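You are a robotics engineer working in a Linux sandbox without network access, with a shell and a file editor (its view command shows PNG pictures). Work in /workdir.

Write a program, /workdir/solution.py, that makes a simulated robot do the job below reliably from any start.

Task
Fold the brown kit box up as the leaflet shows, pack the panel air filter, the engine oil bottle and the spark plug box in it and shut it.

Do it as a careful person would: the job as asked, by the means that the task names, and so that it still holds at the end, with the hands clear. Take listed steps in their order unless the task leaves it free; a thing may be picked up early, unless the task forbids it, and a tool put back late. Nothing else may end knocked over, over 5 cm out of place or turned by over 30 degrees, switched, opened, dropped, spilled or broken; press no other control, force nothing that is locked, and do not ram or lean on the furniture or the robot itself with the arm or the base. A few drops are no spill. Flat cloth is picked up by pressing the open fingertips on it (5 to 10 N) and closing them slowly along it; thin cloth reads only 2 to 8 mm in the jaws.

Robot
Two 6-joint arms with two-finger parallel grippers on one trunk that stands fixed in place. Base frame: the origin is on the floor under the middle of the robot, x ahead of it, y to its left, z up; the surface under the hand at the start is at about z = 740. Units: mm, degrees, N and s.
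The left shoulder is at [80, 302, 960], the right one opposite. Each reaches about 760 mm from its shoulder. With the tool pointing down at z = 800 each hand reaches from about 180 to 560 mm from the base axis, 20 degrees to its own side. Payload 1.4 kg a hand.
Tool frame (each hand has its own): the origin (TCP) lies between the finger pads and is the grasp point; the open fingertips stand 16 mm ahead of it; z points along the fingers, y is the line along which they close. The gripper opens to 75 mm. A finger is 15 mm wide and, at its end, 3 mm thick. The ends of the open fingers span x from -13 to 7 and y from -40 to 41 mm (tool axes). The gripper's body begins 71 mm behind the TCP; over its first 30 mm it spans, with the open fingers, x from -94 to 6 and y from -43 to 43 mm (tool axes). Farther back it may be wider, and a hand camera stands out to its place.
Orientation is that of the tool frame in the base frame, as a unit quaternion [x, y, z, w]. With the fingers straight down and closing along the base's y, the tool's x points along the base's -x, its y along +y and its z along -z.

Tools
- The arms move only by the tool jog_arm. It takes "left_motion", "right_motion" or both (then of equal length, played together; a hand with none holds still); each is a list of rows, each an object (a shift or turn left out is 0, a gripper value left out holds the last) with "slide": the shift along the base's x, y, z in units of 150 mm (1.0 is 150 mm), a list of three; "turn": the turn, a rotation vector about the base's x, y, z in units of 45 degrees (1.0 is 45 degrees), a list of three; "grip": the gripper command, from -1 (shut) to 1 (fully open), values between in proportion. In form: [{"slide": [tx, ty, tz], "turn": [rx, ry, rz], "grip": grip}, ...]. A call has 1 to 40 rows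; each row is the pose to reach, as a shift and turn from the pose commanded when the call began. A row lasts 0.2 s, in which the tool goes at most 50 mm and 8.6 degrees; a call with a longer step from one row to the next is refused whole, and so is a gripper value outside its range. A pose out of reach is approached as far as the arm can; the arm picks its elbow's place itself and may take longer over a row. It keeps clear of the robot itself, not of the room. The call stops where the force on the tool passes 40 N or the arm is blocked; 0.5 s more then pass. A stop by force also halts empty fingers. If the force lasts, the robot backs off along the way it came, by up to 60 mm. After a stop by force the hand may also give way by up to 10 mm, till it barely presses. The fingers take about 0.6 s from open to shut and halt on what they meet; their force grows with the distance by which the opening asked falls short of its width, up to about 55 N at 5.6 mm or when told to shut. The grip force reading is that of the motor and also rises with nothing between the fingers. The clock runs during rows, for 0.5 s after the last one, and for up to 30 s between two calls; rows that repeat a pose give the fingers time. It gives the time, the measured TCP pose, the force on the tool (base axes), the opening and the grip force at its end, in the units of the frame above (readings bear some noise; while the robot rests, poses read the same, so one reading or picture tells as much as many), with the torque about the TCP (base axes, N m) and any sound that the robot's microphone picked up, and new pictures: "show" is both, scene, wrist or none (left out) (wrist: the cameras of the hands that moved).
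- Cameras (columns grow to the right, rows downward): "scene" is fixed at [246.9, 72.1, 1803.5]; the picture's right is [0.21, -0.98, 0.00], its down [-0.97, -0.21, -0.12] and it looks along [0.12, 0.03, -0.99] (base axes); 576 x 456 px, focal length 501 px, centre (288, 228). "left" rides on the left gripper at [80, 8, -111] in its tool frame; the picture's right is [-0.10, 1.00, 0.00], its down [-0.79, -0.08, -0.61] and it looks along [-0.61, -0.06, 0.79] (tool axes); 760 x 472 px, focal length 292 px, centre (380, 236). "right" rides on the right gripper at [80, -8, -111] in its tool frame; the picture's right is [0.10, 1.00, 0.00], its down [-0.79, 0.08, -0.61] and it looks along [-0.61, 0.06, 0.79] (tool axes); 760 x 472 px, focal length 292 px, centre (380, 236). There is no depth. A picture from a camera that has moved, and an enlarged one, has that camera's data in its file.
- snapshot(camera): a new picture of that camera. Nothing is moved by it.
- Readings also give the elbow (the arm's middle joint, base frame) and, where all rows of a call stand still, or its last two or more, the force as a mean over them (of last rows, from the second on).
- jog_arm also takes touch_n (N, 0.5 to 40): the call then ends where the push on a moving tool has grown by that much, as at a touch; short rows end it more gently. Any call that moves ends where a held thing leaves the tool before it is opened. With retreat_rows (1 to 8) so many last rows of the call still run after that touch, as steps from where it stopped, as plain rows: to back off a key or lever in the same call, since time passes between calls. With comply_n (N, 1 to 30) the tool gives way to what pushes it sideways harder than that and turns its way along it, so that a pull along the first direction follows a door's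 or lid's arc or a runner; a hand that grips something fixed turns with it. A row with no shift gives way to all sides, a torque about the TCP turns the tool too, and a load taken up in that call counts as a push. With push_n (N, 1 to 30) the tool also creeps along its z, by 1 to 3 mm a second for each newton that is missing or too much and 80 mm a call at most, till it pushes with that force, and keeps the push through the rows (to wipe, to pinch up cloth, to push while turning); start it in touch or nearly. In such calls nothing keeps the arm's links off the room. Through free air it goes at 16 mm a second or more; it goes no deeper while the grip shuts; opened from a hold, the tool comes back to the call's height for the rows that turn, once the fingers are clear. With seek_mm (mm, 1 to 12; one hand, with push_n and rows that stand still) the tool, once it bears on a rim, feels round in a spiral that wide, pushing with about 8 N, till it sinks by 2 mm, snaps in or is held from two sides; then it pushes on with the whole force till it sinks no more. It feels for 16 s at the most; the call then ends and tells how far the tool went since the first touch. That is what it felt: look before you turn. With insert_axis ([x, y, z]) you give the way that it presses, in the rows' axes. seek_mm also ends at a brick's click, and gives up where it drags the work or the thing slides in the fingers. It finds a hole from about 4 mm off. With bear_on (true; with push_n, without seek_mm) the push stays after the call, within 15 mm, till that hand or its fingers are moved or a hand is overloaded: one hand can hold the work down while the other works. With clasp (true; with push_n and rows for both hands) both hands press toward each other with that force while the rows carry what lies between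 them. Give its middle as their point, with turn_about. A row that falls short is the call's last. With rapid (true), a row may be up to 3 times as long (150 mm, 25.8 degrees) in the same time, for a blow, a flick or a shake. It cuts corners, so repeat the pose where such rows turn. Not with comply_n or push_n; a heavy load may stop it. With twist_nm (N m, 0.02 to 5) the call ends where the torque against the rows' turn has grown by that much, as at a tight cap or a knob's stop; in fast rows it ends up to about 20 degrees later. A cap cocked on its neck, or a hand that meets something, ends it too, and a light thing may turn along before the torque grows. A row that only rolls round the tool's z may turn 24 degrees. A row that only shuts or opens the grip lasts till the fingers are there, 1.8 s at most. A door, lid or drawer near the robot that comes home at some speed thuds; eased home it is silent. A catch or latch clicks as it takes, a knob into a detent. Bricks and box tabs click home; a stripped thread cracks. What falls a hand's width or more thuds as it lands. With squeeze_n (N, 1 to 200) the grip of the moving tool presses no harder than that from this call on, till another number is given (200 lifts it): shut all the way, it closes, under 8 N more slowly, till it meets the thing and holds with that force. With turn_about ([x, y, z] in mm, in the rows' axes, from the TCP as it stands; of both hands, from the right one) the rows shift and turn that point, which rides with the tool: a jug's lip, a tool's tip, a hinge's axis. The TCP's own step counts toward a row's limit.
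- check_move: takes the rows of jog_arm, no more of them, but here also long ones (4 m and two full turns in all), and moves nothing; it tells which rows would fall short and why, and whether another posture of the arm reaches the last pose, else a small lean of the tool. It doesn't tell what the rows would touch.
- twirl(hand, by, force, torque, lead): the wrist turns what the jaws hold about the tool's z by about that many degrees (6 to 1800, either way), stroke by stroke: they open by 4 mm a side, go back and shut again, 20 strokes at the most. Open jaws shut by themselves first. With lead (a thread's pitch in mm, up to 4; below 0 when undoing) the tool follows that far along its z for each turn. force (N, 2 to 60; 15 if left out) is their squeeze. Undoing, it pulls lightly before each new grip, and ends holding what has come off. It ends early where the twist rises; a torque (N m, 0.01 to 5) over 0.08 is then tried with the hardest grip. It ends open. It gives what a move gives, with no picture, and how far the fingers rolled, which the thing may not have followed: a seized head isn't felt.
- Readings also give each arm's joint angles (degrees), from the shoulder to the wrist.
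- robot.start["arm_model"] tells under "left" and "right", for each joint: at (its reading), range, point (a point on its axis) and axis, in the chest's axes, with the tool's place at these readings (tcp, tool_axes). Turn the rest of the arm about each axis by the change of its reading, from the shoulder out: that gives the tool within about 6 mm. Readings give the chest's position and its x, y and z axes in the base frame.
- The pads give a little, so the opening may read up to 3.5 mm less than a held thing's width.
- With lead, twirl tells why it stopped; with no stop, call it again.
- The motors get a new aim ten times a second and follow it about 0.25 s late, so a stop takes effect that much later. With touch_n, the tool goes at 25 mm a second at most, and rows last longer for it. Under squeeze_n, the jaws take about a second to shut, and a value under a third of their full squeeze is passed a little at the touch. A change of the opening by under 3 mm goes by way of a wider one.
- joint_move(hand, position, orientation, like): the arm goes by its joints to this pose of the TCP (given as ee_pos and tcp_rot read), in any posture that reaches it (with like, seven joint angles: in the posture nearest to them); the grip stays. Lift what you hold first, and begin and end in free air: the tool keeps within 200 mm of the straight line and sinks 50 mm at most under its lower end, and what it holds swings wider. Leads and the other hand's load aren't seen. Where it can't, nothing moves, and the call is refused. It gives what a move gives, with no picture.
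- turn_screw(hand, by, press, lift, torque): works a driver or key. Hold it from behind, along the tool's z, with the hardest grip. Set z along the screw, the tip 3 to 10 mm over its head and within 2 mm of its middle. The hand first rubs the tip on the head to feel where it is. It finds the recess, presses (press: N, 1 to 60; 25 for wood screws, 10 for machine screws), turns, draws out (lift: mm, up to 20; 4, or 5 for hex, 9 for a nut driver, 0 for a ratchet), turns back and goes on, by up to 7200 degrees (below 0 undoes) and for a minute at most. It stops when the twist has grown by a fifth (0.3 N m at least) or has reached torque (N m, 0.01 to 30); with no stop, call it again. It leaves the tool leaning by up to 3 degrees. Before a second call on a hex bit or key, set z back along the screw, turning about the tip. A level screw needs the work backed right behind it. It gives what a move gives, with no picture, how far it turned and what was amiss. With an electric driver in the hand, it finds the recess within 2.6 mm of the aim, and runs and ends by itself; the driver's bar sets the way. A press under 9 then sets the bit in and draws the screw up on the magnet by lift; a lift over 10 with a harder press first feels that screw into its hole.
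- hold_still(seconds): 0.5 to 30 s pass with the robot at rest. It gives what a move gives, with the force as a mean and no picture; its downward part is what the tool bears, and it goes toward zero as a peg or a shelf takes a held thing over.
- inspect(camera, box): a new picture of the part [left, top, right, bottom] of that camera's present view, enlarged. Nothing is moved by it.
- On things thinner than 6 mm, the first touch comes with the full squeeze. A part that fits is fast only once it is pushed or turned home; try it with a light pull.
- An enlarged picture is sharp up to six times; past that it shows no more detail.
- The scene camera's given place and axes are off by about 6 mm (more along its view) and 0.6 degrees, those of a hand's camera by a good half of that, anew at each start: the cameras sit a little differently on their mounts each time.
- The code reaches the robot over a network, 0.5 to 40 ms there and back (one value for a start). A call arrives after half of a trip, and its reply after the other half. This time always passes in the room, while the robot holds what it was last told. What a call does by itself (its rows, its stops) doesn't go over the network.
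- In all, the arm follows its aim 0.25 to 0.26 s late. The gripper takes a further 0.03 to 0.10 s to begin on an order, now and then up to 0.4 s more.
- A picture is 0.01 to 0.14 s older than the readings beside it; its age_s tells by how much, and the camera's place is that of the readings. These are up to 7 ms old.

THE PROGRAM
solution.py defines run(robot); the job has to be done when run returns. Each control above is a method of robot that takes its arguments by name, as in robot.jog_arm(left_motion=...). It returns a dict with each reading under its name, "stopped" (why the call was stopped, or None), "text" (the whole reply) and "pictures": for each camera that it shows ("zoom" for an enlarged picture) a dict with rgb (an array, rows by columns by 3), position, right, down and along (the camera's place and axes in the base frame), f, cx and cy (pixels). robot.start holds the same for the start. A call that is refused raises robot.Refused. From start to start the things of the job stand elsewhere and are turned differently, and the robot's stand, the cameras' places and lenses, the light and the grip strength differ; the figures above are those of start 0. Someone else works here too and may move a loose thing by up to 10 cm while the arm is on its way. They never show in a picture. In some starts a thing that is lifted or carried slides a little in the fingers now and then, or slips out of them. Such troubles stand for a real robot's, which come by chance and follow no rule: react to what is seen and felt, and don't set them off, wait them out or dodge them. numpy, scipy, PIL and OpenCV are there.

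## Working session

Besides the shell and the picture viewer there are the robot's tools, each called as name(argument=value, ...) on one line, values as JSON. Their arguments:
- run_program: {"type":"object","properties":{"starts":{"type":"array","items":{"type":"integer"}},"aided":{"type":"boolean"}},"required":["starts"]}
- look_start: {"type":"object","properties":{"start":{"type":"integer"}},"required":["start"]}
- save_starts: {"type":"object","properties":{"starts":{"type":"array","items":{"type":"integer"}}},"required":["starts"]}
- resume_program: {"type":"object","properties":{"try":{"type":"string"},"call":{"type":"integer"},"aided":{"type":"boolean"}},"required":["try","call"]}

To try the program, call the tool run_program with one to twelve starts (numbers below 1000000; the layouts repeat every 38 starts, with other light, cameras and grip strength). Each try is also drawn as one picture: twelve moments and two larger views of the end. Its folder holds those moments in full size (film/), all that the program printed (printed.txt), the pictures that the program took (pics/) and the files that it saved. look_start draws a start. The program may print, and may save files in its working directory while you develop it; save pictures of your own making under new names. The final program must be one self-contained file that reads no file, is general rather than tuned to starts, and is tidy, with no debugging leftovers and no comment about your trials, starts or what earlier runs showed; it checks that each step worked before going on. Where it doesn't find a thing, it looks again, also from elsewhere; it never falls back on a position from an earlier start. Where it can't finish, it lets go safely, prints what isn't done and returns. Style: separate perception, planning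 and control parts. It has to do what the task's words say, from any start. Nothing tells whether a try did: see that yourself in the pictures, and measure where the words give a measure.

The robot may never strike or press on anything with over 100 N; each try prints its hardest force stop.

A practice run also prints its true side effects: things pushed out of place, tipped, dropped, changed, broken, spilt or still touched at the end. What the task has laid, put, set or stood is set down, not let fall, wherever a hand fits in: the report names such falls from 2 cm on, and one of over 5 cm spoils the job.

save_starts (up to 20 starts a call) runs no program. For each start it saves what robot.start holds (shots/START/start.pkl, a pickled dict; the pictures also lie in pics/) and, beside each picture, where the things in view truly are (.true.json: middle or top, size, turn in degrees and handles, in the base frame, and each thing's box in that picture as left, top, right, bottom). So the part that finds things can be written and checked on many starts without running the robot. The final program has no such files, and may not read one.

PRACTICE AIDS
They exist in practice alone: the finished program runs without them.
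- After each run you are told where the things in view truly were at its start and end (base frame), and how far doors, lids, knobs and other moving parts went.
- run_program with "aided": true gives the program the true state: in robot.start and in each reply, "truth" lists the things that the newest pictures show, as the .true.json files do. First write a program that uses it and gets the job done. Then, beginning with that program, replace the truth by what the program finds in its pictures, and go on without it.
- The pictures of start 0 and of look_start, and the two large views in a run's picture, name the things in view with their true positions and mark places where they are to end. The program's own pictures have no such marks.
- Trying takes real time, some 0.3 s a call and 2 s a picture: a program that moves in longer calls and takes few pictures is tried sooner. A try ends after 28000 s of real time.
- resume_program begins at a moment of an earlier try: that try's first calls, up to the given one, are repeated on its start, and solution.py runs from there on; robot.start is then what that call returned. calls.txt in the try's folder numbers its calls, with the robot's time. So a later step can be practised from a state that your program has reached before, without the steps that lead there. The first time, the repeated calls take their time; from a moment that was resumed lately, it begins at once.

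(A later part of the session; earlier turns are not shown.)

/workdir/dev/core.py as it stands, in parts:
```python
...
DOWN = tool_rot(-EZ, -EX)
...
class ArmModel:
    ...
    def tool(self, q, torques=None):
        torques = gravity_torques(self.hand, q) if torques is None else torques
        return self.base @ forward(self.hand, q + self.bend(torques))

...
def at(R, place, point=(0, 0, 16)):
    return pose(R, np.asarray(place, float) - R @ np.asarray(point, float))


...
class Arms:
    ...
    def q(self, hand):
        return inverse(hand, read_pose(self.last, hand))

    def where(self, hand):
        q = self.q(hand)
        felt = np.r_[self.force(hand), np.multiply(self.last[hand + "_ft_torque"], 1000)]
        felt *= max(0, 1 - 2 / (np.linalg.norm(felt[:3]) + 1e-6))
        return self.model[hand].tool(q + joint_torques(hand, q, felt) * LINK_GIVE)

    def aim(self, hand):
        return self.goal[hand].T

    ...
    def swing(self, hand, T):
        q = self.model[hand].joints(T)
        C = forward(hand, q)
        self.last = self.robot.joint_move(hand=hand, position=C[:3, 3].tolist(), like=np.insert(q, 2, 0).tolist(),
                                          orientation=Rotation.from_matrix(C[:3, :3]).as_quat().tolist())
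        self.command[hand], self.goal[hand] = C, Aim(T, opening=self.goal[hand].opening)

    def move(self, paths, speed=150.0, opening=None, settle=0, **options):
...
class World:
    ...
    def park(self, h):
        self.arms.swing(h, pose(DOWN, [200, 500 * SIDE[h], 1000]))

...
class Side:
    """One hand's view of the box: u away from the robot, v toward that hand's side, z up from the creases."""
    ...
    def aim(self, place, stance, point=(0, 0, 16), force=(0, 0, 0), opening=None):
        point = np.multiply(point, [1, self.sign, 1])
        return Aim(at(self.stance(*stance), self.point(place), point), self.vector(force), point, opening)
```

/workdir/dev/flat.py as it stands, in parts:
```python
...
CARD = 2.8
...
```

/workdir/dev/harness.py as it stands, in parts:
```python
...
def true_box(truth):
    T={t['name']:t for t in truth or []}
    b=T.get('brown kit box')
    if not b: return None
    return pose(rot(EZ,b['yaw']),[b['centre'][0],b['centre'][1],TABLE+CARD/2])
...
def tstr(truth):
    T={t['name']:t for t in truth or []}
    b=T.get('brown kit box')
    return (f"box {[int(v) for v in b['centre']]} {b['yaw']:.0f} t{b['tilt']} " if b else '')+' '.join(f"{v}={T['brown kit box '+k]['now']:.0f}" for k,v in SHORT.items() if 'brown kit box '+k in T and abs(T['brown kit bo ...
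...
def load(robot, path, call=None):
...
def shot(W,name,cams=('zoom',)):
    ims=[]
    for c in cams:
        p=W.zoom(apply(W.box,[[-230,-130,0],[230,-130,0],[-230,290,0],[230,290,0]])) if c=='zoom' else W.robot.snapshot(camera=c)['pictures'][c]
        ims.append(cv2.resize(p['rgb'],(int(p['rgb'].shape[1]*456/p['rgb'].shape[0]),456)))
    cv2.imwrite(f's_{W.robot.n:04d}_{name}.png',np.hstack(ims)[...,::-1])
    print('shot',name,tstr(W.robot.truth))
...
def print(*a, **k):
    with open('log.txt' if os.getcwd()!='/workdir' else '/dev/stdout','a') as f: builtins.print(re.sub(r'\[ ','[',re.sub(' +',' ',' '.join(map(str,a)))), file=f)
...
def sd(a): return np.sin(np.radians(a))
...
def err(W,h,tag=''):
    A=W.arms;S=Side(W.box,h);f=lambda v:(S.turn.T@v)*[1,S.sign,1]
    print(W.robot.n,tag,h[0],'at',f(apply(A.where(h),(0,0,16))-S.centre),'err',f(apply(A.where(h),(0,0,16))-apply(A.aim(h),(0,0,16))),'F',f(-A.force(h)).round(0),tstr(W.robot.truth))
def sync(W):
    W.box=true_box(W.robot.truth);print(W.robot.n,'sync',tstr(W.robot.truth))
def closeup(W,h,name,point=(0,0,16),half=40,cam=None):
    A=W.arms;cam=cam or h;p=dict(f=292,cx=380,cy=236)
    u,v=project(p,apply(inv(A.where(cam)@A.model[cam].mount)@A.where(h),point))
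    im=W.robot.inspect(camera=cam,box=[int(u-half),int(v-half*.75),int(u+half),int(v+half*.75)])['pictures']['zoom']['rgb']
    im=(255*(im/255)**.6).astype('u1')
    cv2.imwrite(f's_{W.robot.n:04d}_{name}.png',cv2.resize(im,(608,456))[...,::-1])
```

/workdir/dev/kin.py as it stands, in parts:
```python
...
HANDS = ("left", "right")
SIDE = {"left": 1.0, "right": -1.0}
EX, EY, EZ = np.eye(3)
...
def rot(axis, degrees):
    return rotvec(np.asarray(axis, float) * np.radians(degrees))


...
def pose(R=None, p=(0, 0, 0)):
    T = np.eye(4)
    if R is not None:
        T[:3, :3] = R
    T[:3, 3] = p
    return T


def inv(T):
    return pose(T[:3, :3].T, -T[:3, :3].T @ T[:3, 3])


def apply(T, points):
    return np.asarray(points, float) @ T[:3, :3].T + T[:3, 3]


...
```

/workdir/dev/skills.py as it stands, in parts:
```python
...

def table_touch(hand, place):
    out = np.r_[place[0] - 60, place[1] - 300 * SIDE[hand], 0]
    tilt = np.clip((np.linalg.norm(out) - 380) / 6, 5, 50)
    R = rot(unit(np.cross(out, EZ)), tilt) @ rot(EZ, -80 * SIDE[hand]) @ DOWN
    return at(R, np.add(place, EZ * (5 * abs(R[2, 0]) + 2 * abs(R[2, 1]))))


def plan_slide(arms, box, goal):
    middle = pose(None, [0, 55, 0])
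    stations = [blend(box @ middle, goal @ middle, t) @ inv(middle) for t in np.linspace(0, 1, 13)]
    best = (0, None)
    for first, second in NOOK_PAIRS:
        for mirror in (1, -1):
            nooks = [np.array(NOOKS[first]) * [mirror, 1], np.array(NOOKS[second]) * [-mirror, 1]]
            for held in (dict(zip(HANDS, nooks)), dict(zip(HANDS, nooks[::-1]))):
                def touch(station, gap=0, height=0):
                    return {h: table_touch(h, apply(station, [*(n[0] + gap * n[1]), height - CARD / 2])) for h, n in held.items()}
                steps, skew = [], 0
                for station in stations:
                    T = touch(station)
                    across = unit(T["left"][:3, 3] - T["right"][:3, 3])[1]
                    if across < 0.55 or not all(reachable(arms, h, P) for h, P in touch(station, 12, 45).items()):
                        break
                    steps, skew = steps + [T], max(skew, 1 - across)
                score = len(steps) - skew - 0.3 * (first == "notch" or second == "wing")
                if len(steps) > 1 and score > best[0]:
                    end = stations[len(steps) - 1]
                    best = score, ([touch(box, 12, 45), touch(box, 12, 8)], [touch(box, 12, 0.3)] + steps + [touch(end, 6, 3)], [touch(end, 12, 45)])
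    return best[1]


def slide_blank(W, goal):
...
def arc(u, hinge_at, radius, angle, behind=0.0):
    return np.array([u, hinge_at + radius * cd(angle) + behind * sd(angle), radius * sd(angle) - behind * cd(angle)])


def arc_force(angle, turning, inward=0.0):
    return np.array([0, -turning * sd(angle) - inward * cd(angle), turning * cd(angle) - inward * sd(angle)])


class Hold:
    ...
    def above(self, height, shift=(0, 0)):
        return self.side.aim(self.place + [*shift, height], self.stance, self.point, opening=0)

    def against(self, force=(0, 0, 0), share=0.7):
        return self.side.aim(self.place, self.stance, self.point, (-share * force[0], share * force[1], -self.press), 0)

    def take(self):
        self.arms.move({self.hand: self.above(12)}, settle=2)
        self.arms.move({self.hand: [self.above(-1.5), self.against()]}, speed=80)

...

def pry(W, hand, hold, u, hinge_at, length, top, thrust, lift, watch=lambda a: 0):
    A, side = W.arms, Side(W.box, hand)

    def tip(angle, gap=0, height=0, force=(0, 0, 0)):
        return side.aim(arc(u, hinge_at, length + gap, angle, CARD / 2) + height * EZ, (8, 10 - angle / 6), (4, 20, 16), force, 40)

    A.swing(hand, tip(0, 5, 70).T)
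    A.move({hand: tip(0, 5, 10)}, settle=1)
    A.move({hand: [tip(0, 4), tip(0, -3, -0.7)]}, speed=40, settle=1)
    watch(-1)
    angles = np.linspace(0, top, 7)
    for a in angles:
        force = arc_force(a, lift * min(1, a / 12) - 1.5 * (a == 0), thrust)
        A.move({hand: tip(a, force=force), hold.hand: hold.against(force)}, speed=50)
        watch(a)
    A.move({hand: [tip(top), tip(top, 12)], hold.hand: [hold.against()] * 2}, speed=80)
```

```bash
cd /workdir; ./lg
```

```text
runs/034_start26
43 sync box [403, 4, 742] -157 t0 
48 sync box [410, 7, 742] -162 t0 
51 sync box [410, 7, 742] -162 t0 
54 r at [35.1 20.3 1.9] err [-0.7 -0.2 -1. ] F [1. -0. -18.] box [410, 7, 741] -162 t0 
57 touch l at [29.7 95.3 -0.3] err [-0.3 0.8 -0. ] F [2. -2. -1.] box [410, 7, 741] -162 t0 
59 0 op41.2 l at [29.2 94.9 0. ] err [-0.8 -2.6 -0.7] F [-1. -11. 2.] box [410, 7, 741] -162 t0 
61 3 op41.2 l at [29.2 95. 3.9] err [-0.8 -2.5 0.2] F [-1. -12. 3.] box [410, 7, 741] -162 t0 F=4
63 6 op41.2 l at [29.5 94.4 8.1] err [-0.5 -2.9 1.3] F [-2. -11. 3.] box [410, 7, 741] -162 t0 F=8
64 9 op41.2 l at [29.1 94.2 10.6] err [-0.9 -2.8 0.8] F [-2. -12. 4.] box [410, 7, 741] -162 t0 F=11
66 12 op41.2 l at [30.3 92.7 14.6] err [0.3 -3.8 1.8] F [-4. -11. 2.] box [410, 7, 741] -162 t0 F=14
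67 16 op39.9 l at [34. 46.1 29.8] err [4. -49.5 13. ] F [-0. 0. 1.] box [409, 9, 741] -162 t0 
70 touch l at [26.9 97.5 0. ] err [-3.1 3. 0.4] F [2. -3. -1.] box [409, 9, 741] -162 t0 
71 0 op40.5 l at [26.7 96.7 0.3] err [-3.3 -0.8 -0.3] F [1. -6. 1.] box [409, 9, 741] -162 t0 
72 3 op40.7 l at [27.9 96.2 4.5] err [-2.1 -1.3 0.8] F [-2. -6. 2.] box [409, 9, 741] -162 t0 F=4
73 6 op39.9 l at [30.3 75.5 12.6] err [0.3 -21.8 5.8] F [-0. 0. 2.] box [409, 9, 741] -162 t0 F=1
last call 73
real 56
```

View /workdir/tmp/a.png

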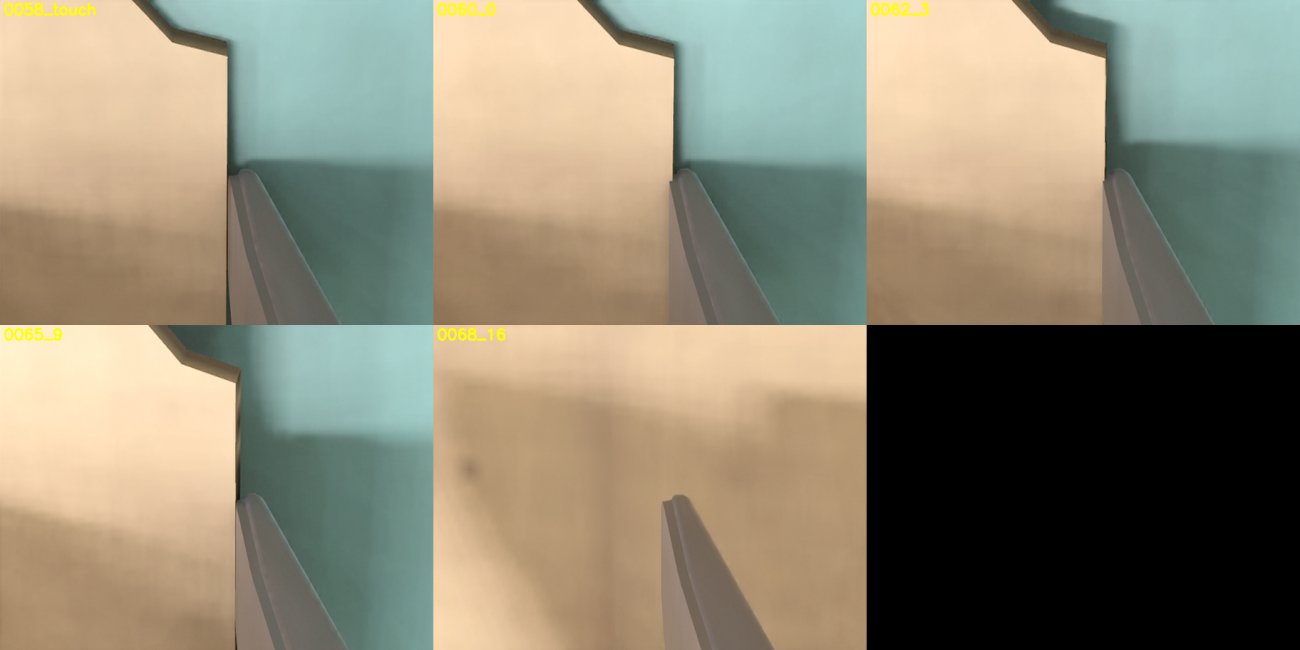

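```bash
cd /workdir; cat > dev/e16.py <<'E'
def main(robot):
    W=load(robot,'033_start26',call=42);A=W.arms;robot=W.robot
    robot.snapshot(camera='scene');sync(W)
    down,along,up=plan_slide(A,W.box,pose(rot(EZ,180),[410,0,741.4]));print(len(along),[apply(inv(W.box)@along[1][h],(0,0,16)) for h in HANDS])
    for h in HANDS: A.swing(h,pose(None,[0,0,30])@down[0][h])
    for steps,speed in ((down,120),(along[:2],60),(along[2:6],60),(along[6:10],60),(along[10:-1],60),(along[-1:]+up,150)):
        A.move({h:[step[h] for step in steps] for h in HANDS},speed=speed,opening={h:0 for h in HANDS},settle=3*(steps is down))
        for h in HANDS: err(W,h,apply(inv(true_box(robot.truth))@A.where(h),(0,0,16)))
    for h in HANDS: W.park(h)
    robot.snapshot(camera='scene');sync(W)
    hold=Hold(W,'left',0,10,(20,40),(6,2,16));A.swing('left',hold.above(80).T);hold.take();err(W,'left')
    hand='right';side=Side(W.box,hand)
    for k,(follow,thrust) in enumerate(((.8,8),(0,8))):
        tip=lambda angle,gap=0,height=0,force=(0,0,0):side.aim(arc(0,59,224.8+gap-angle/14,angle,CARD/2)+height*EZ,(0,6-follow*angle),(0,20,16),force,40)
        if k==0: A.swing(hand,tip(0,5,70).T)
        A.move({hand:[tip(0,5,40),tip(0,5,10)],'left':[hold.against()]*2},settle=1)
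        A.move({hand:[tip(0,4),tip(0,-3,-1)]},speed=40,settle=1);err(W,hand,'touch')
        for a in (0,5,10,16,24,32,42):
            force=arc_force(a,1.3*min(1,a/20)-2*(a==0),thrust)
            A.move({hand:tip(a,force=force),'left':hold.against(force)},speed=50);err(W,hand,f"{a} op{A.last['right_opening']}")
            if a>3 and A.last['right_opening']<40.1: break
        else: break
    A.move({hand:[tip(a),tip(a,25)]},speed=60);sync(W)
E
./mk dev/e16.py
```

```text
(no output)
```

resume_program(try="033_start26", call=42, aided=true)

```text
start 26: the program ran to its end; ended at 97 s after 35 calls; force stops 0; side effects: kit box is still touched; picture: runs/035_start26/film.png
truly, at the start (base frame, mm): brown kit box middle [351.0, -29.0, 741.0], turned -103.0 degrees; panel air filter middle [518.0, 199.0, 750.0], turned 10.0 degrees; brown kit box inside top [355.0, -29.0, 743.0], turned -103.0 degrees; engine oil bottle middle [455.0, -308.0, 752.0], turned 67.0 degrees; spark plug box middle [294.0, 295.0, 752.0], turned -84.0 degrees; brown kit box right outer wall middle [324.0, -148.0, 741.0], turned to -0.0 degrees (shut 90.0, open 0.0); brown kit box right wall top middle [317.0, -180.0, 741.0], turned to 0.0 degrees (shut 90.0, open 0.0); brown kit box right front ear middle [241.0, -123.0, 741.0], turned to -0.0 degrees (shut 90.0, open 0.0); brown kit box right inner wall middle [310.0, -211.0, 741.0], turned to 0.0 degrees (shut 90.0, open 0.0); brown kit box right back ear middle [410.0, -161.0, 741.0], turned to 0.0 degrees (shut 90.0, open 0.0); brown kit box front wall middle [265.0, -10.0, 741.0], turned to 0.0 degrees (shut 90.0, open 0.0); brown kit box back wall middle [437.0, -48.0, 741.0], turned to -0.0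 degrees (shut 90.0, open 0.0); brown kit box left front ear middle [292.0, 104.0, 741.0], turned to -0.0 degrees (shut 90.0, open 0.0); brown kit box right lid wing middle [500.0, -168.0, 741.0], turned to 0.0 degrees (shut 90.0, open 0.0); brown kit box lid middle [521.0, -67.0, 741.0], turned to -0.0 degrees (shut 90.0, open 0.0); brown kit box left outer wall middle [378.0, 91.0, 741.0], turned to -0.0 degrees (shut 90.0, open 0.0)
truly, at the end (base frame, mm): brown kit box middle [409.0, 8.0, 741.0], turned -161.0 degrees; panel air filter middle [541.0, 205.0, 750.0], turned 34.0 degrees; brown kit box inside top [410.0, 4.0, 743.0], turned -161.0 degrees; engine oil bottle middle [447.0, -323.0, 752.0], turned 72.0 degrees; spark plug box middle [294.0, 295.0, 752.0], turned -84.0 degrees; brown kit box front wall middle [381.0, 91.0, 742.0], turned to 0.1 degrees (shut 90.0, open 0.0); brown kit box back wall middle [437.0, -75.0, 741.0], turned to 0.0 degrees (shut 90.0, open 0.0); brown kit box right outer wall middle [293.0, -31.0, 742.0], turned to 0.0 degrees (shut 90.0, open 0.0); brown kit box left outer wall middle [525.0, 47.0, 742.0], turned to 0.2 degrees (shut 90.0, open 0.0); brown kit box right front ear middle [271.0, 53.0, 742.0], turned to 0.0 degrees (shut 90.0, open 0.0); brown kit box left front ear middle [491.0, 128.0, 742.0], turned to 0.1 degrees (shut 90.0, open 0.0); brown kit box right wall top middle [262.0, -42.0, 742.0], turned to -0.0 degrees (shut 90.0, open 0.0); brown kit box tuck flap middle [491.0, -233.0, 768.0], turned to 0.8 degrees (shut 90.0, open 0.0); brown kit box right back ear middle [327.0, -111.0, 742.0], turned to 0.0 degrees (shut 90.0, open 0.0); brown kit box left wall top middle [555.0, 58.0, 742.0], turned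 to -0.1 degrees (shut 90.0, open 0.0); brown kit box left back ear middle [547.0, -37.0, 742.0], turned to 0.0 degrees (shut 90.0, open 0.0)
truly, parts that move: brown kit box right outer wall turns from 90 (shut) to 0 (open) degrees: -0 at the start, -0 to -0 on the way, 0 at the end; brown kit box right wall top turns from 90 (shut) to 0 (open) degrees: 0 at the start, 0 to 0 on the way, -0 at the end; brown kit box right front ear turns from 90 (shut) to 0 (open) degrees: -0 at the start, -0 to -0 on the way, 0 at the end; brown kit box right inner wall turns from 90 (shut) to 0 (open) degrees: 0 at the start, 0 to 0 on the way, -0 at the end; brown kit box right back ear turns from 90 (shut) to 0 (open) degrees: 0 at the start, 0 to 0 on the way, 0 at the end; brown kit box front wall turns from 90 (shut) to 0 (open) degrees: 0 at the start, 0 to 0.1 on the way, 0.1 at the end; brown kit box back wall turns from 90 (shut) to 0 (open) degrees: -0 at the start, -0 to 16.1 on the way, 0 at the end; brown kit box left front ear turns from 90 (shut) to 0 (open) degrees: -0 at the start, -0 to 0.1 on the way, 0.1 at the end
```

```bash
cd /workdir; ./lg
```

```text
runs/035_start26
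43 sync box [403, 4, 742] -157 t0 
15 [array([-151. , -67. , -0.1]), array([88. , 230. , -1.1])]
46 [-158.4 -75.9 6.3] l at [158.4 75.9 6.3] err [-1. 0.5 -1.6] F [2. -1. -1.] box [403, 4, 742] -157 t0 
46 [98.1 235.8 6.8] r at [-98.1 235.8 6.8] err [-0.5 -1.4 -0.1] F [0. -0. -1.] box [403, 4, 742] -157 t0 
47 [-148.8 -63.9 -0.5] l at [149.6 65.8 -0.5] err [-1.4 -1.2 -0.4] F [-0. 0. 0.] box [403, 6, 742] -157 t0 
47 [89.9 230.3 -0.9] r at [-89.1 228.5 -0.9] err [-1.1 -1.5 0.2] F [1. -1. -1.] box [403, 6, 742] -157 t0 
48 [-156.5 -46.3 0.7] l at [159.7 46.8 0.7] err [-0.7 1.8 0.4] F [2. -4. -2.] box [404, 8, 742] -158 t0 
48 [115.1 221.3 -1.1] r at [-116.4 216. -1.1] err [-0.3 -1.4 -0. ] F [-2. -1. 1.] box [404, 8, 742] -158 t0 
49 [-161.2 -27.3 0.9] l at [167.5 23.2 0.9] err [0.7 1.8 0.5] F [2. -3. -2.] box [406, 10, 742] -160 t0 
49 [135.1 212.4 -1.6] r at [-140.9 200.7 -1.6] err [1.3 -1.1 -0.6] F [-2. -0. 1.] box [406, 10, 742] -160 t0 
50 [-164.6 -9. 1.4] l at [171.9 -1.1 1.4] err [1.8 2.6 0.7] F [2. -3. -1.] box [409, 8, 742] -161 t0 
50 [159.2 196.4 -0.9] r at [-165.4 183.5 -0.9] err [0.6 -0.3 0.2] F [-3. -1. 2.] box [409, 8, 742] -161 t0 
51 [-175.1 -14.5 45.8] l at [182.8 3.6 45.8] err [1.7 2.9 0. ] F [1. -1. 1.] box [409, 8, 742] -161 t0 
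51 [170.6 200.6 43.2] r at [-177.1 186.8 43.2] err [0.6 0.2 -0.8] F [-1. 1. 2.] box [409, 8, 742] -161 t0 
54 sync box [409, 8, 742] -161 t0 
57 l at [4.2 13.4 1.2] err [-1.5 3.6 -3.1] F [0. 1. -17.] box [409, 8, 741] -161 t0 
60 touch r at [0.6 262.7 1.3] err [0.6 1.8 1.6] F [3. -1. -1.] box [409, 8, 741] -161 t0 
61 0 op40.7 r at [0.9 262.9 0.3] err [0.9 -1. -0.4] F [-2. -8. 1.] box [409, 8, 741] -161 t0 
62 5 op40.7 r at [1.8 262.9 17. ] err [1.8 0.2 -1.9] F [-4. -10. 1.] box [409, 8, 741] -161 t0 B=2 lid=3
63 10 op40.7 r at [0.3 258.7 35.9] err [0.3 -1.3 -1. ] F [-0. -7. -0.] box [409, 8, 741] -161 t0 B=5 lid=7 tuck=1
64 16 op40.7 r at [1.5 253.4 57.3] err [1.5 -1.1 -0.6] F [-2. -8. 0.] box [409, 8, 741] -161 t0 B=7 lid=11 tuck=4
65 24 op40.7 r at [2.3 241. 85.1] err [2.3 -2.9 0.2] F [-3. -7. -2.] box [409, 8, 741] -161 t0 B=10 lid=17 tuck=6
66 32 op39.9 r at [3.6 202.7 104. ] err [3.6 -27. -6. ] F [-3. -0. -0.] box [409, 8, 741] -161 t0 lid=4
68 touch r at [2.4 264. 0.1] err [2.4 3.1 0.5] F [-6. -3. 0.] box [409, 8, 741] -161 t0 
69 0 op40.7 r at [-4.1 261.9 1.2] err [-4.1 -2. 0.6] F [7. -6. -2.] box [409, 8, 741] -161 t0 lid=1
70 5 op40.9 r at [-1.3 262.2 20.3] err [-1.3 -0.6 0.1] F [1. -10. 1.] box [409, 8, 741] -161 t0 lid=8
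71 10 op40.7 r at [-2. 258.4 39.8] err [-2. -1.6 0.2] F [2. -8. -1.] box [409, 8, 741] -161 t0 B=1 lid=13 tuck=1
72 16 op40.7 r at [-0.1 251.4 62.3] err [-0.1 -3.1 -0. ] F [-1. -7. -1.] box [409, 8, 741] -161 t0 B=3 lid=17 tuck=3
73 24 op40.5 r at [0. 239.1 91.6] err [0. -4.4 0. ] F [-2. -7. -1.] box [409, 8, 741] -161 t0 B=7 lid=23 tuck=5
74 32 op40.3 r at [0.4 219. 118.2] err [0.4 -9.5 -0.6] F [-1. -5. -1.] box [409, 8, 741] -161 t0 B=9 lid=32 tuck=5
75 42 op40.1 r at [2.9 184.5 149.3] err [2.9 -20.4 -0.2] F [-5. -4. -1.] box [409, 8, 741] -161 t0 B=16 lid=40 tuck=5
76 sync box [409, 8, 741] -161 t0 tuck=1
last call 76
real 75
```

```bash
cd /workdir; python3 - <<'E'
s=open('dev/skills.py').read()
a=s.index('def table_touch');b=s.index('def plan_slide')
s=s[:a]+'''def table_touch(hand, place):
    tilt = np.clip((np.hypot(place[0] - 60, place[1] - 300 * SIDE[hand]) - 420) / 4.5, 0, 50)
    return at(rot(EY, -tilt) @ rot(EZ, -90 * SIDE[hand]) @ DOWN, np.add(place, EZ * 1.5 * sd(tilt)))


'''+s[b:]
s=s.replace("def touch(station, gap=0, height=0):","def touch(station, gap=-4, height=-0.2):")
a=s.index('def pry(')
s=s[:a]+'''def pry_lid(W, hand, hold):
    A, side = W.arms, Side(W.box, hand)

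    def tip(angle, gap=0, height=0, force=(0, 0, 0)):
        radius = 224.8 + gap - angle / 14 - angle ** 2 / 120
        return side.aim(arc(0, 59, radius, angle, CARD / 2) + height * EZ, (0, 6), (0, 20, 16), force, 40)

    A.swing(hand, tip(0, 6, 70).T)
    A.move({hand: tip(0, 6, 10)}, settle=1)
    A.move({hand: [tip(0, 4), tip(0, -4, -1)]}, speed=40, settle=1)
    angles = (0, 0, 6, 12, 20, 28, 36, 40, 40, 32, 24)
    forces = [arc_force(a, 1.3 * min(1, a / 20) - 2 * (a == 0), 7.5) for a in angles]
    A.move({hand: [tip(a, force=f) for a, f in zip(angles, forces)], hold.hand: [hold.against(f) for f in forces]}, speed=60)
    W.note("pried")
    A.move({hand: [tip(20), tip(18, 25)], hold.hand: [hold.against()] * 2}, speed=80)


def raise_wall(W, hand, hold, u, start, lean_over):
    A, side = W.arms, Side(W.box, hand)

    def tip(angle, push=0, radius=49):
        stance = np.interp(angle, (20, 138), (35, 25)), np.interp(angle, (20, 138), (58, lean_over))
        return side.aim(arc(u, 59, radius, angle, 4), stance, (6, 0, 16), arc_force(angle, push), 0)

    def under(v, z=5):
        return side.aim((u, v, z), (35, 58), (6, 0, 16), opening=0)

    A.move({hand: [under(start + 20, 50), under(start + 15), under(start - 10)]}, speed=100)
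    W.note("under")
    A.move({hand: under(106)}, speed=80)
    W.note("in")
    for angles in (np.arange(20, 60, 10), np.arange(60, 100, 10), (100, 110, 120, 130, 138)):
        A.move({hand: [tip(a, 5.3) for a in angles], hold.hand: [hold.against(arc_force(a, 5.3)) for a in angles]}, speed=80)
        W.note(angles[-1])
    A.last = W.robot.hold_still(seconds=8)
    angles = np.arange(130, 60, -12)
    A.move({hand: [tip(a) for a in angles], hold.hand: [hold.against() for a in angles]}, speed=100)
    W.note("back")
'''
open('dev/skills.py','w').write(s)
E
cat >> dev/harness.py <<'E'
def _note(W,tag):
    A=W.arms;out=[]
    for h in HANDS:
        S=Side(W.box,h);f=lambda v:(S.turn.T@v)*[1,S.sign,1];tip=apply(A.where(h),(0,0,16))
        if abs(tip[1])<450: out.append(f"{h[0]} e{f(tip-apply(A.aim(h),(0,0,16))).round().astype(int)} F{f(-A.force(h)).round().astype(int)} o{A.last[h+'_opening']:.1f}")
    print(W.robot.n,tag,*out,tstr(W.robot.truth))
World.note=_note
E
cat > dev/e16.py <<'E'
def main(robot):
    W=load(robot,'033_start26',call=42);A=W.arms;robot=W.robot
    robot.snapshot(camera='scene');sync(W)
    slide_blank(W,pose(rot(EZ,180),[410,0,741.4]))
    for h in HANDS: W.park(h)
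    robot.snapshot(camera='scene');sync(W)
    hold=Hold(W,'left',-20,15,(20,57),(6,2,16));A.swing('left',hold.above(80).T);hold.take()
    pry_lid(W,'right',hold);W.note('set')
    raise_wall(W,'right',hold,-20,284,35)
    shot(W,'a')
E
./mk dev/e16.py
```

```text
(no output)
```

resume_program(try="033_start26", call=42, aided=true)

```text
start 26: the program ran to its end; ended at 103 s after 26 calls; force stops 0; side effects: kit box is still touched; picture: runs/036_start26/film.png
truly, at the start (base frame, mm): brown kit box middle [351.0, -29.0, 741.0], turned -103.0 degrees; panel air filter middle [518.0, 199.0, 750.0], turned 10.0 degrees; brown kit box inside top [355.0, -29.0, 743.0], turned -103.0 degrees; engine oil bottle middle [455.0, -308.0, 752.0], turned 67.0 degrees; spark plug box middle [294.0, 295.0, 752.0], turned -84.0 degrees; brown kit box right outer wall middle [324.0, -148.0, 741.0], turned to -0.0 degrees (shut 90.0, open 0.0); brown kit box right wall top middle [317.0, -180.0, 741.0], turned to 0.0 degrees (shut 90.0, open 0.0); brown kit box right front ear middle [241.0, -123.0, 741.0], turned to -0.0 degrees (shut 90.0, open 0.0); brown kit box right inner wall middle [310.0, -211.0, 741.0], turned to 0.0 degrees (shut 90.0, open 0.0); brown kit box right back ear middle [410.0, -161.0, 741.0], turned to 0.0 degrees (shut 90.0, open 0.0); brown kit box front wall middle [265.0, -10.0, 741.0], turned to 0.0 degrees (shut 90.0, open 0.0); brown kit box back wall middle [437.0, -48.0, 741.0], turned to -0.0 degrees (shut 90.0, open 0.0); brown kit box left front ear middle [292.0, 104.0, 741.0], turned to -0.0 degrees (shut 90.0, open 0.0); brown kit box right lid wing middle [500.0, -168.0, 741.0], turned to 0.0 degrees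 (shut 90.0, open 0.0); brown kit box lid middle [521.0, -67.0, 741.0], turned to -0.0 degrees (shut 90.0, open 0.0); brown kit box left outer wall middle [378.0, 91.0, 741.0], turned to -0.0 degrees (shut 90.0, open 0.0)
truly, at the end (base frame, mm): brown kit box middle [406.0, 46.0, 741.0], turned -161.0 degrees; panel air filter middle [541.0, 206.0, 750.0], turned 33.0 degrees; brown kit box inside top [407.0, 42.0, 743.0], turned -161.0 degrees; engine oil bottle middle [476.0, -263.0, 752.0], turned 45.0 degrees; spark plug box middle [294.0, 295.0, 752.0], turned -84.0 degrees; brown kit box back wall middle [434.0, -37.0, 742.0], turned to 0.2 degrees (shut 90.0, open 0.0); brown kit box lid middle [463.0, -119.0, 742.0], turned to -0.1 degrees (shut 90.0, open 0.0); brown kit box front wall middle [377.0, 129.0, 742.0], turned to 0.5 degrees (shut 90.0, open 0.0); brown kit box right lid wing middle [365.0, -154.0, 742.0], turned to -0.0 degrees (shut 90.0, open 0.0); brown kit box right back ear middle [324.0, -74.0, 742.0], turned to 0.4 degrees (shut 90.0, open 0.0); brown kit box right outer wall middle [290.0, 6.0, 742.0], turned to 0.1 degrees (shut 90.0, open 0.0); brown kit box right front ear middle [268.0, 90.0, 742.0], turned to 0.4 degrees (shut 90.0, open 0.0); brown kit box right wall top middle [259.0, -5.0, 742.0], turned to -0.1 degrees (shut 90.0, open 0.0); brown kit box left outer wall middle [521.0, 86.0, 742.0], turned to 0.7 degrees (shut 90.0, open 0.0); brown kit box tuck flap middle [490.0, -197.0, 742.0], turned to -0.5 degrees (shut 90.0, open 0.0); brown kit box left back ear middle [544.0, 2.0, 742.0], turned to 0.0 degrees (shut 90.0, open 0.0)
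truly, parts that move: brown kit box right outer wall turns from 90 (shut) to 0 (open) degrees: -0 at the start, -0 to 0.2 on the way, 0.1 at the end; brown kit box right wall top turns from 90 (shut) to 0 (open) degrees: 0 at the start, -0.1 to 0 on the way, -0.1 at the end; brown kit box right front ear turns from 90 (shut) to 0 (open) degrees: -0 at the start, -0 to 0.4 on the way, 0.4 at the end; brown kit box right inner wall turns from 90 (shut) to 0 (open) degrees: 0 at the start, 0 to 0 on the way, -0 at the end; brown kit box right back ear turns from 90 (shut) to 0 (open) degrees: 0 at the start, 0 to 0.4 on the way, 0.4 at the end; brown kit box front wall turns from 90 (shut) to 0 (open) degrees: 0 at the start, 0 to 0.5 on the way, 0.5 at the end; brown kit box back wall turns from 90 (shut) to 0 (open) degrees: -0 at the start, -0 to 0.5 on the way, 0.2 at the end; brown kit box left front ear turns from 90 (shut) to 0 (open) degrees: -0 at the start, -0 to 0.5 on the way, 0.5 at the end
```

```bash
cd /workdir; ./lg
```

```text
runs/036_start26
43 sync box [403, 4, 742] -157 t0 
51 sync box [411, 10, 742] -167 t0 
58 pried l e[-1 1 -3] F[1 -4 -17] o0.0 r e[-2 -27 1] F[5 0 0] o39.9 box [411, 10, 741] -166 t0 lid=-1
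59 set l e[-2 3 -4] F[0 -1 -16] o0.0 r e[-2 0 0] F[5 0 1] o39.9 box [411, 10, 741] -166 t0 lid=-1
60 under l e[-2 3 -4] F[1 -2 -17] o0.0 r e[7 10 14] F[4 -11 -10] o0.0 box [411, 10, 741] -166 t0 
61 in l e[4 5 -3] F[1 -4 -18] o0.0 r e[-2 -1 -1] F[0 0 -2] o0.0 box [406, 46, 741] -161 t0 Lo=1
62 50 l e[4 4 -3] F[1 -5 -16] o0.0 r e[-3 -12 12] F[0 0 2] o0.0 box [406, 46, 741] -161 t0 Lo=1
63 90 l e[3 3 -3] F[1 -2 -17] o0.0 r e[-5 -12 8] F[0 1 2] o0.0 box [406, 46, 741] -161 t0 Lo=1
64 138 l e[5 4 -3] F[-1 -5 -19] o0.0 r e[-8 -3 -3] F[3 -2 0] o0.0 box [406, 46, 741] -161 t0 Lo=1
66 back l e[3 4 -4] F[1 -4 -17] o0.0 r e[0 1 -1] F[1 0 -1] o0.0 box [406, 46, 741] -161 t0 Lo=1
shot a box [406, 46, 741] -161 t0 Lo=1
last call 67
real 89
```

```bash
cd /workdir; cat > dev/e16.py <<'E'
def main(robot):
    W=load(robot,'033_start26',call=42);A=W.arms;robot=W.robot
    robot.snapshot(camera='scene');sync(W)
    down,along,up=plan_slide(A,W.box,pose(rot(EZ,180),[410,0,741.4]));print(len(along),[apply(inv(W.box)@along[1][h],(0,0,16)) for h in HANDS])
    for h in HANDS: A.swing(h,pose(None,[0,0,30])@down[0][h])
    for k,(steps,speed) in enumerate(((down,120),(along[:2],60),(along[2:5],60),(along[5:9],60),(along[9:-1],60))):
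        A.move({h:[step[h] for step in steps] for h in HANDS},speed=speed,opening={h:0 for h in HANDS},settle=3*(steps is down))
        W.note([apply(inv(true_box(robot.truth))@A.where(h),(0,0,16)) for h in HANDS])
        if k in(1,2,4):
            for h in HANDS: closeup(W,h,f'{h}{k}',half=90)
            robot.snapshot(camera='scene')
E
./mk dev/e16.py
```

```text
(no output)
```

resume_program(try="033_start26", call=42, aided=true)

```text
start 26: the program ran to its end; ended at 64 s after 18 calls; force stops 0; side effects: none; picture: runs/037_start26/film.png
truly, at the start (base frame, mm): brown kit box middle [351.0, -29.0, 741.0], turned -103.0 degrees; panel air filter middle [518.0, 199.0, 750.0], turned 10.0 degrees; brown kit box inside top [355.0, -29.0, 743.0], turned -103.0 degrees; engine oil bottle middle [455.0, -308.0, 752.0], turned 67.0 degrees; spark plug box middle [294.0, 295.0, 752.0], turned -84.0 degrees; brown kit box right outer wall middle [324.0, -148.0, 741.0], turned to -0.0 degrees (shut 90.0, open 0.0); brown kit box right wall top middle [317.0, -180.0, 741.0], turned to 0.0 degrees (shut 90.0, open 0.0); brown kit box right front ear middle [241.0, -123.0, 741.0], turned to -0.0 degrees (shut 90.0, open 0.0); brown kit box right inner wall middle [310.0, -211.0, 741.0], turned to 0.0 degrees (shut 90.0, open 0.0); brown kit box right back ear middle [410.0, -161.0, 741.0], turned to 0.0 degrees (shut 90.0, open 0.0); brown kit box front wall middle [265.0, -10.0, 741.0], turned to 0.0 degrees (shut 90.0, open 0.0); brown kit box back wall middle [437.0, -48.0, 741.0], turned to -0.0 degrees (shut 90.0, open 0.0); brown kit box left front ear middle [292.0, 104.0, 741.0], turned to -0.0 degrees (shut 90.0, open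 0.0); brown kit box right lid wing middle [500.0, -168.0, 741.0], turned to 0.0 degrees (shut 90.0, open 0.0); brown kit box lid middle [521.0, -67.0, 741.0], turned to -0.0 degrees (shut 90.0, open 0.0); brown kit box left outer wall middle [378.0, 91.0, 741.0], turned to -0.0 degrees (shut 90.0, open 0.0)
truly, at the end (base frame, mm): brown kit box middle [412.0, 9.0, 742.0], turned -166.0 degrees; panel air filter middle [541.0, 205.0, 750.0], turned 34.0 degrees; brown kit box inside top [413.0, 5.0, 743.0], turned -166.0 degrees; engine oil bottle middle [447.0, -323.0, 752.0], turned 72.0 degrees; spark plug box middle [294.0, 295.0, 752.0], turned -84.0 degrees; brown kit box left wall top middle [562.0, 46.0, 742.0], turned to 0.1 degrees (shut 90.0, open 0.0); brown kit box left outer wall middle [531.0, 38.0, 742.0], turned to -0.0 degrees (shut 90.0, open 0.0); brown kit box left inner wall middle [593.0, 54.0, 742.0], turned to 0.1 degrees (shut 90.0, open 0.0); brown kit box right lid wing middle [354.0, -186.0, 742.0], turned to 0.0 degrees (shut 90.0, open 0.0); brown kit box left front ear middle [503.0, 121.0, 742.0], turned to 0.7 degrees (shut 90.0, open 0.0); brown kit box left back ear middle [545.0, -47.0, 742.0], turned to 0.0 degrees (shut 90.0, open 0.0); brown kit box right back ear middle [320.0, -103.0, 742.0], turned to 0.0 degrees (shut 90.0, open 0.0); brown kit box lid middle [454.0, -160.0, 742.0], turned to -0.0 degrees (shut 90.0, open 0.0); brown kit box tuck flap middle [474.0, -241.0, 742.0], turned to 0.0 degrees (shut 90.0, open 0.0); brown kit box front wall middle [391.0, 94.0, 742.0], turned to 0.1 degrees (shut 90.0, open 0.0); brown kit box back wall middle [433.0, -77.0, 742.0], turned to 0.0 degrees (shut 90.0, open 0.0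)
truly, parts that move: brown kit box right outer wall turns from 90 (shut) to 0 (open) degrees: -0 at the start, -0 to -0 on the way, 0 at the end; brown kit box right wall top turns from 90 (shut) to 0 (open) degrees: 0 at the start, 0 to 0 on the way, 0 at the end; brown kit box right front ear turns from 90 (shut) to 0 (open) degrees: -0 at the start, -0 to -0 on the way, 0 at the end; brown kit box right inner wall turns from 90 (shut) to 0 (open) degrees: 0 at the start, 0 to 0 on the way, 0 at the end; brown kit box right back ear turns from 90 (shut) to 0 (open) degrees: 0 at the start, 0 to 0 on the way, 0 at the end; brown kit box front wall turns from 90 (shut) to 0 (open) degrees: 0 at the start, 0 to 0.1 on the way, 0.1 at the end; brown kit box back wall turns from 90 (shut) to 0 (open) degrees: -0 at the start, -0 to -0 on the way, 0 at the end; brown kit box left front ear turns from 90 (shut) to 0 (open) degrees: -0 at the start, -0 to 0.7 on the way, 0.7 at the end
```

```bash
cd /workdir; ./lg
```

```text
runs/037_start26
43 sync box [403, 4, 742] -157 t0 
15 [array([-148.2, -64.2, -1.2]), array([84.8, 227.6, -1.6])]
46 [array([-159.8, -75.5, 6.7]), array([98.1, 236.2, 6.4])] l e[0 0 0] F[0 0 -1] o0.0 r e[-1 -1 0] F[0 0 -1] o0.0 box [403, 4, 742] -157 t0 
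47 [array([-147.5, -64.8, -1.5]), array([89. , 230.6, -1.9])] l e[0 3 0] F[2 -4 0] o0.0 r e[-3 0 0] F[3 -1 -1] o0.0 box [403, 7, 742] -157 t0 
51 [array([-148.3, -56.9, -0.5]), array([95.4, 226.8, -1.8])] l e[-1 3 1] F[3 -3 -1] o0.0 r e[2 1 0] F[-3 -1 0] o0.0 box [405, 7, 742] -160 t0 LFe=1
55 [array([-152.1, -41.1, -0.2]), array([114. , 220.4, -1.6])] l e[0 2 1] F[3 -4 -3] o0.0 r e[2 0 0] F[-3 0 0] o0.0 box [408, 9, 742] -163 t0 LFe=1
56 [array([-155.4, -19.8, 0. ]), array([140.8, 208.6, -1.8])] l e[0 2 1] F[2 -4 -2] o0.0 r e[1 0 0] F[-2 -1 2] o0.0 box [412, 9, 742] -166 t0 LFe=1
last call 59
real 22
```

View /workdir/tmp/a.png

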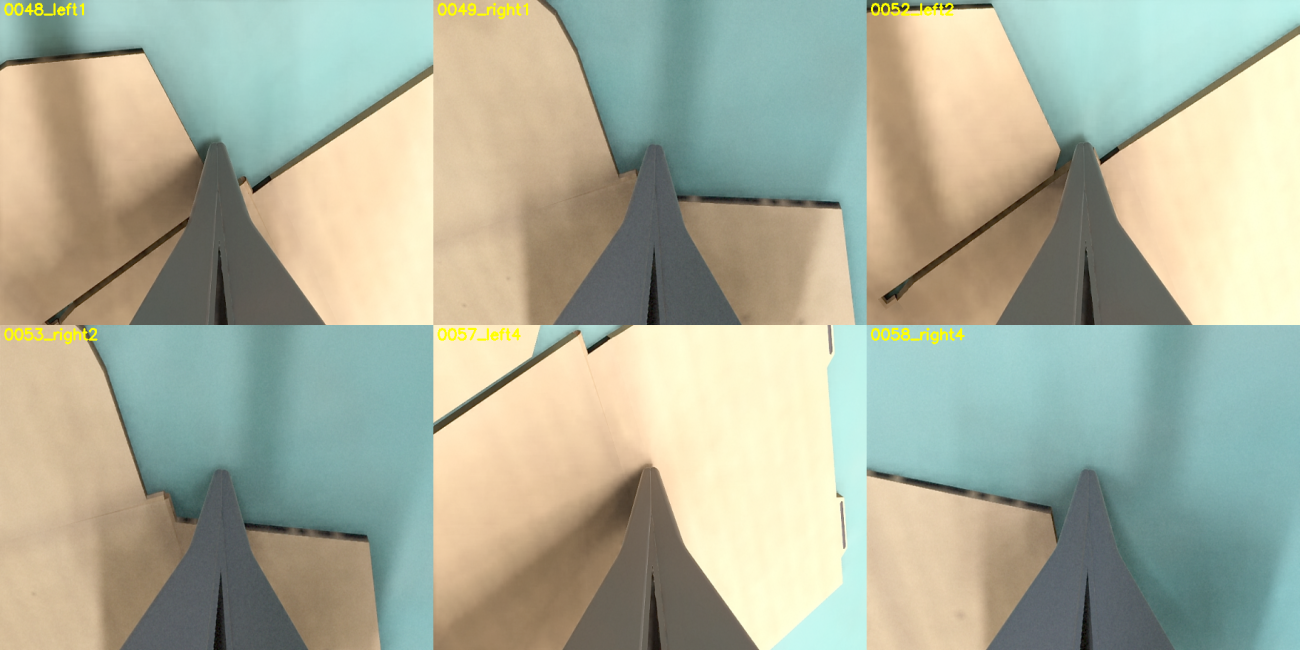

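```bash
cd /workdir; cat > dev/e17.py <<'E'
def main(robot):
    W=load(robot,'033_start26',call=42);A=W.arms;robot=W.robot
    for x,y,pitch,roll in ((300,(380,-300),0,0),(540,(60,-60),25,90),(370,(130,-130),0,0)):
        P=lambda h,z:at(rot(EY,-pitch)@rot(EZ,-roll*SIDE[h])@DOWN,[x,y[h=='right'],740+z])
        for h in HANDS: A.swing(h,P(h,50))
        A.move({h:P(h,8) for h in HANDS},opening={h:0 for h in HANDS},settle=2)
        L={h:[] for h in HANDS};z0=3*(x>300)
        for z in np.arange(2,-6,-1)+z0:
            A.move({h:P(h,z) for h in HANDS})
            for h in HANDS: L[h].append((apply(A.model[h].tool(A.q(h)),(0,0,16))[2]-740-z0,A.force(h)[2]))
        for h in HANDS: print(x,h[0],np.array(L[h])[:,0],np.array(L[h])[:,1].round())
        A.move({h:P(h,50) for h in HANDS})
E
./mk dev/e17.py
```

```text
(no output)
```

resume_program(try="033_start26", call=42, aided=true)

```text
start 26: the program ran to its end; ended at 65 s after 15 calls; force stops 0; side effects: none; picture: runs/038_start26/film.png
truly, at the start (base frame, mm): brown kit box middle [351.0, -29.0, 741.0], turned -103.0 degrees; panel air filter middle [518.0, 199.0, 750.0], turned 10.0 degrees; brown kit box inside top [355.0, -29.0, 743.0], turned -103.0 degrees; engine oil bottle middle [455.0, -308.0, 752.0], turned 67.0 degrees; spark plug box middle [294.0, 295.0, 752.0], turned -84.0 degrees; brown kit box right outer wall middle [324.0, -148.0, 741.0], turned to -0.0 degrees (shut 90.0, open 0.0); brown kit box right wall top middle [317.0, -180.0, 741.0], turned to 0.0 degrees (shut 90.0, open 0.0); brown kit box right front ear middle [241.0, -123.0, 741.0], turned to -0.0 degrees (shut 90.0, open 0.0); brown kit box right inner wall middle [310.0, -211.0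, 741.0], turned to 0.0 degrees (shut 90.0, open 0.0); brown kit box right back ear middle [410.0, -161.0, 741.0], turned to 0.0 degrees (shut 90.0, open 0.0); brown kit box front wall middle [265.0, -10.0, 741.0], turned to 0.0 degrees (shut 90.0, open 0.0); brown kit box back wall middle [437.0, -48.0, 741.0], turned to -0.0 degrees (shut 90.0, open 0.0); brown kit box left front ear middle [292.0, 104.0, 741.0], turned to -0.0 degrees (shut 90.0, open 0.0); brown kit box right lid wing middle [500.0, -168.0, 741.0], turned to 0.0 degrees (shut 90.0, open 0.0); brown kit box lid middle [521.0, -67.0, 741.0], turned to -0.0 degrees (shut 90.0, open 0.0); brown kit box left outer wall middle [378.0, 91.0, 741.0], turned to -0.0 degrees (shut 90.0, open 0.0)
truly, at the end (base frame, mm): brown kit box middle [403.0, 4.0, 742.0], turned -157.0 degrees; panel air filter middle [541.0, 205.0, 750.0], turned 34.0 degrees; brown kit box inside top [404.0, 0.0, 743.0], turned -157.0 degrees; engine oil bottle middle [447.0, -323.0, 752.0], turned 72.0 degrees; spark plug box middle [294.0, 295.0, 752.0], turned -84.0 degrees; brown kit box left wall top middle [545.0, 66.0, 742.0], turned to -0.1 degrees (shut 90.0, open 0.0); brown kit box left outer wall middle [515.0, 53.0, 742.0], turned to 0.0 degrees (shut 90.0, open 0.0); brown kit box left inner wall middle [574.0, 78.0, 742.0], turned to 0.1 degrees (shut 90.0, open 0.0); brown kit box left back ear middle [544.0, -29.0, 742.0], turned to 0.0 degrees (shut 90.0, open 0.0); brown kit box left front ear middle [475.0, 130.0, 742.0], turned to 0.1 degrees (shut 90.0, open 0.0); brown kit box right lid wing middle [378.0, -198.0, 742.0], turned to 0.0 degrees (shut 90.0, open 0.0); brown kit box back wall middle [438.0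, -77.0, 742.0], turned to -0.0 degrees (shut 90.0, open 0.0); brown kit box front wall middle [368.0, 84.0, 742.0], turned to 0.1 degrees (shut 90.0, open 0.0); brown kit box left lid wing middle [568.0, -116.0, 742.0], turned to 0.0 degrees (shut 90.0, open 0.0); brown kit box right back ear middle [331.0, -122.0, 742.0], turned to 0.0 degrees (shut 90.0, open 0.0); brown kit box tuck flap middle [505.0, -232.0, 742.0], turned to 0.0 degrees (shut 90.0, open 0.0)
truly, parts that move: brown kit box right outer wall turns from 90 (shut) to 0 (open) degrees: -0 at the start, -0 to -0 on the way, 0 at the end; brown kit box right wall top turns from 90 (shut) to 0 (open) degrees: 0 at the start, 0 to 0 on the way, 0 at the end; brown kit box right front ear turns from 90 (shut) to 0 (open) degrees: -0 at the start, -0 to -0 on the way, 0 at the end; brown kit box right inner wall turns from 90 (shut) to 0 (open) degrees: 0 at the start, 0 to 0 on the way, -0 at the end; brown kit box right back ear turns from 90 (shut) to 0 (open) degrees: 0 at the start, 0 to 0 on the way, 0 at the end; brown kit box front wall turns from 90 (shut) to 0 (open) degrees: 0 at the start, 0 to 0.1 on the way, 0.1 at the end; brown kit box back wall turns from 90 (shut) to 0 (open) degrees: -0 at the start, -0 to -0 on the way, -0 at the end; brown kit box left front ear turns from 90 (shut) to 0 (open) degrees: -0 at the start, -0 to 0.1 on the way, 0.1 at the end
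```

```bash
cd /workdir; ./lg
```

```text
runs/038_start26
300 l [2.1 0.6 -0.6 -1.2 -1.4 -1.6 -1.7 -1.7] [1. 1. 1. 4. 7. 10. 13. 17.]
300 r [1.7 0.4 -0.1 -1.1 -1.3 -1.5 -1.5 -1.8] [1. 1. 1. 5. 7. 11. 13. 16.]
~~~~^^^^^^^
 File "solution.py", line 806, in main
 for h in HANDS: A.swing(h,P(h,50))
 ~~~~~~~^^^^^^^^^^^
 File "solution.py", line 338, in swing
 self.last = self.robot.joint_move(hand=hand, position=C[:3, 3].tolist(), like=np.insert(q, 2, 0).tolist(),
 ~~~~~~~~~~~~~~~~~~~~~^^^^^^^^^^^^^^^^^^^^^^^^^^^^^^^^^^^^^^^^^^^^^^^^^^^^^^^^^^^^^^^^^^^^^^^^^
 orientation=Rotation.from_matrix(C[:3, :3]).as_quat().tolist())
 ^^^^^^^^^^^^^^^^^^^^^^^^^^^^^^^^^^^^^^^^^^^^^^^^^^^^^^^^^^^^^^^
 File "solution.py", line 714, in g
 out = f(**k); s.n += 1
 ~~~~~~~~~~~~^^
Refused: it found no way there; nothing moved

last call 55
real 12
```

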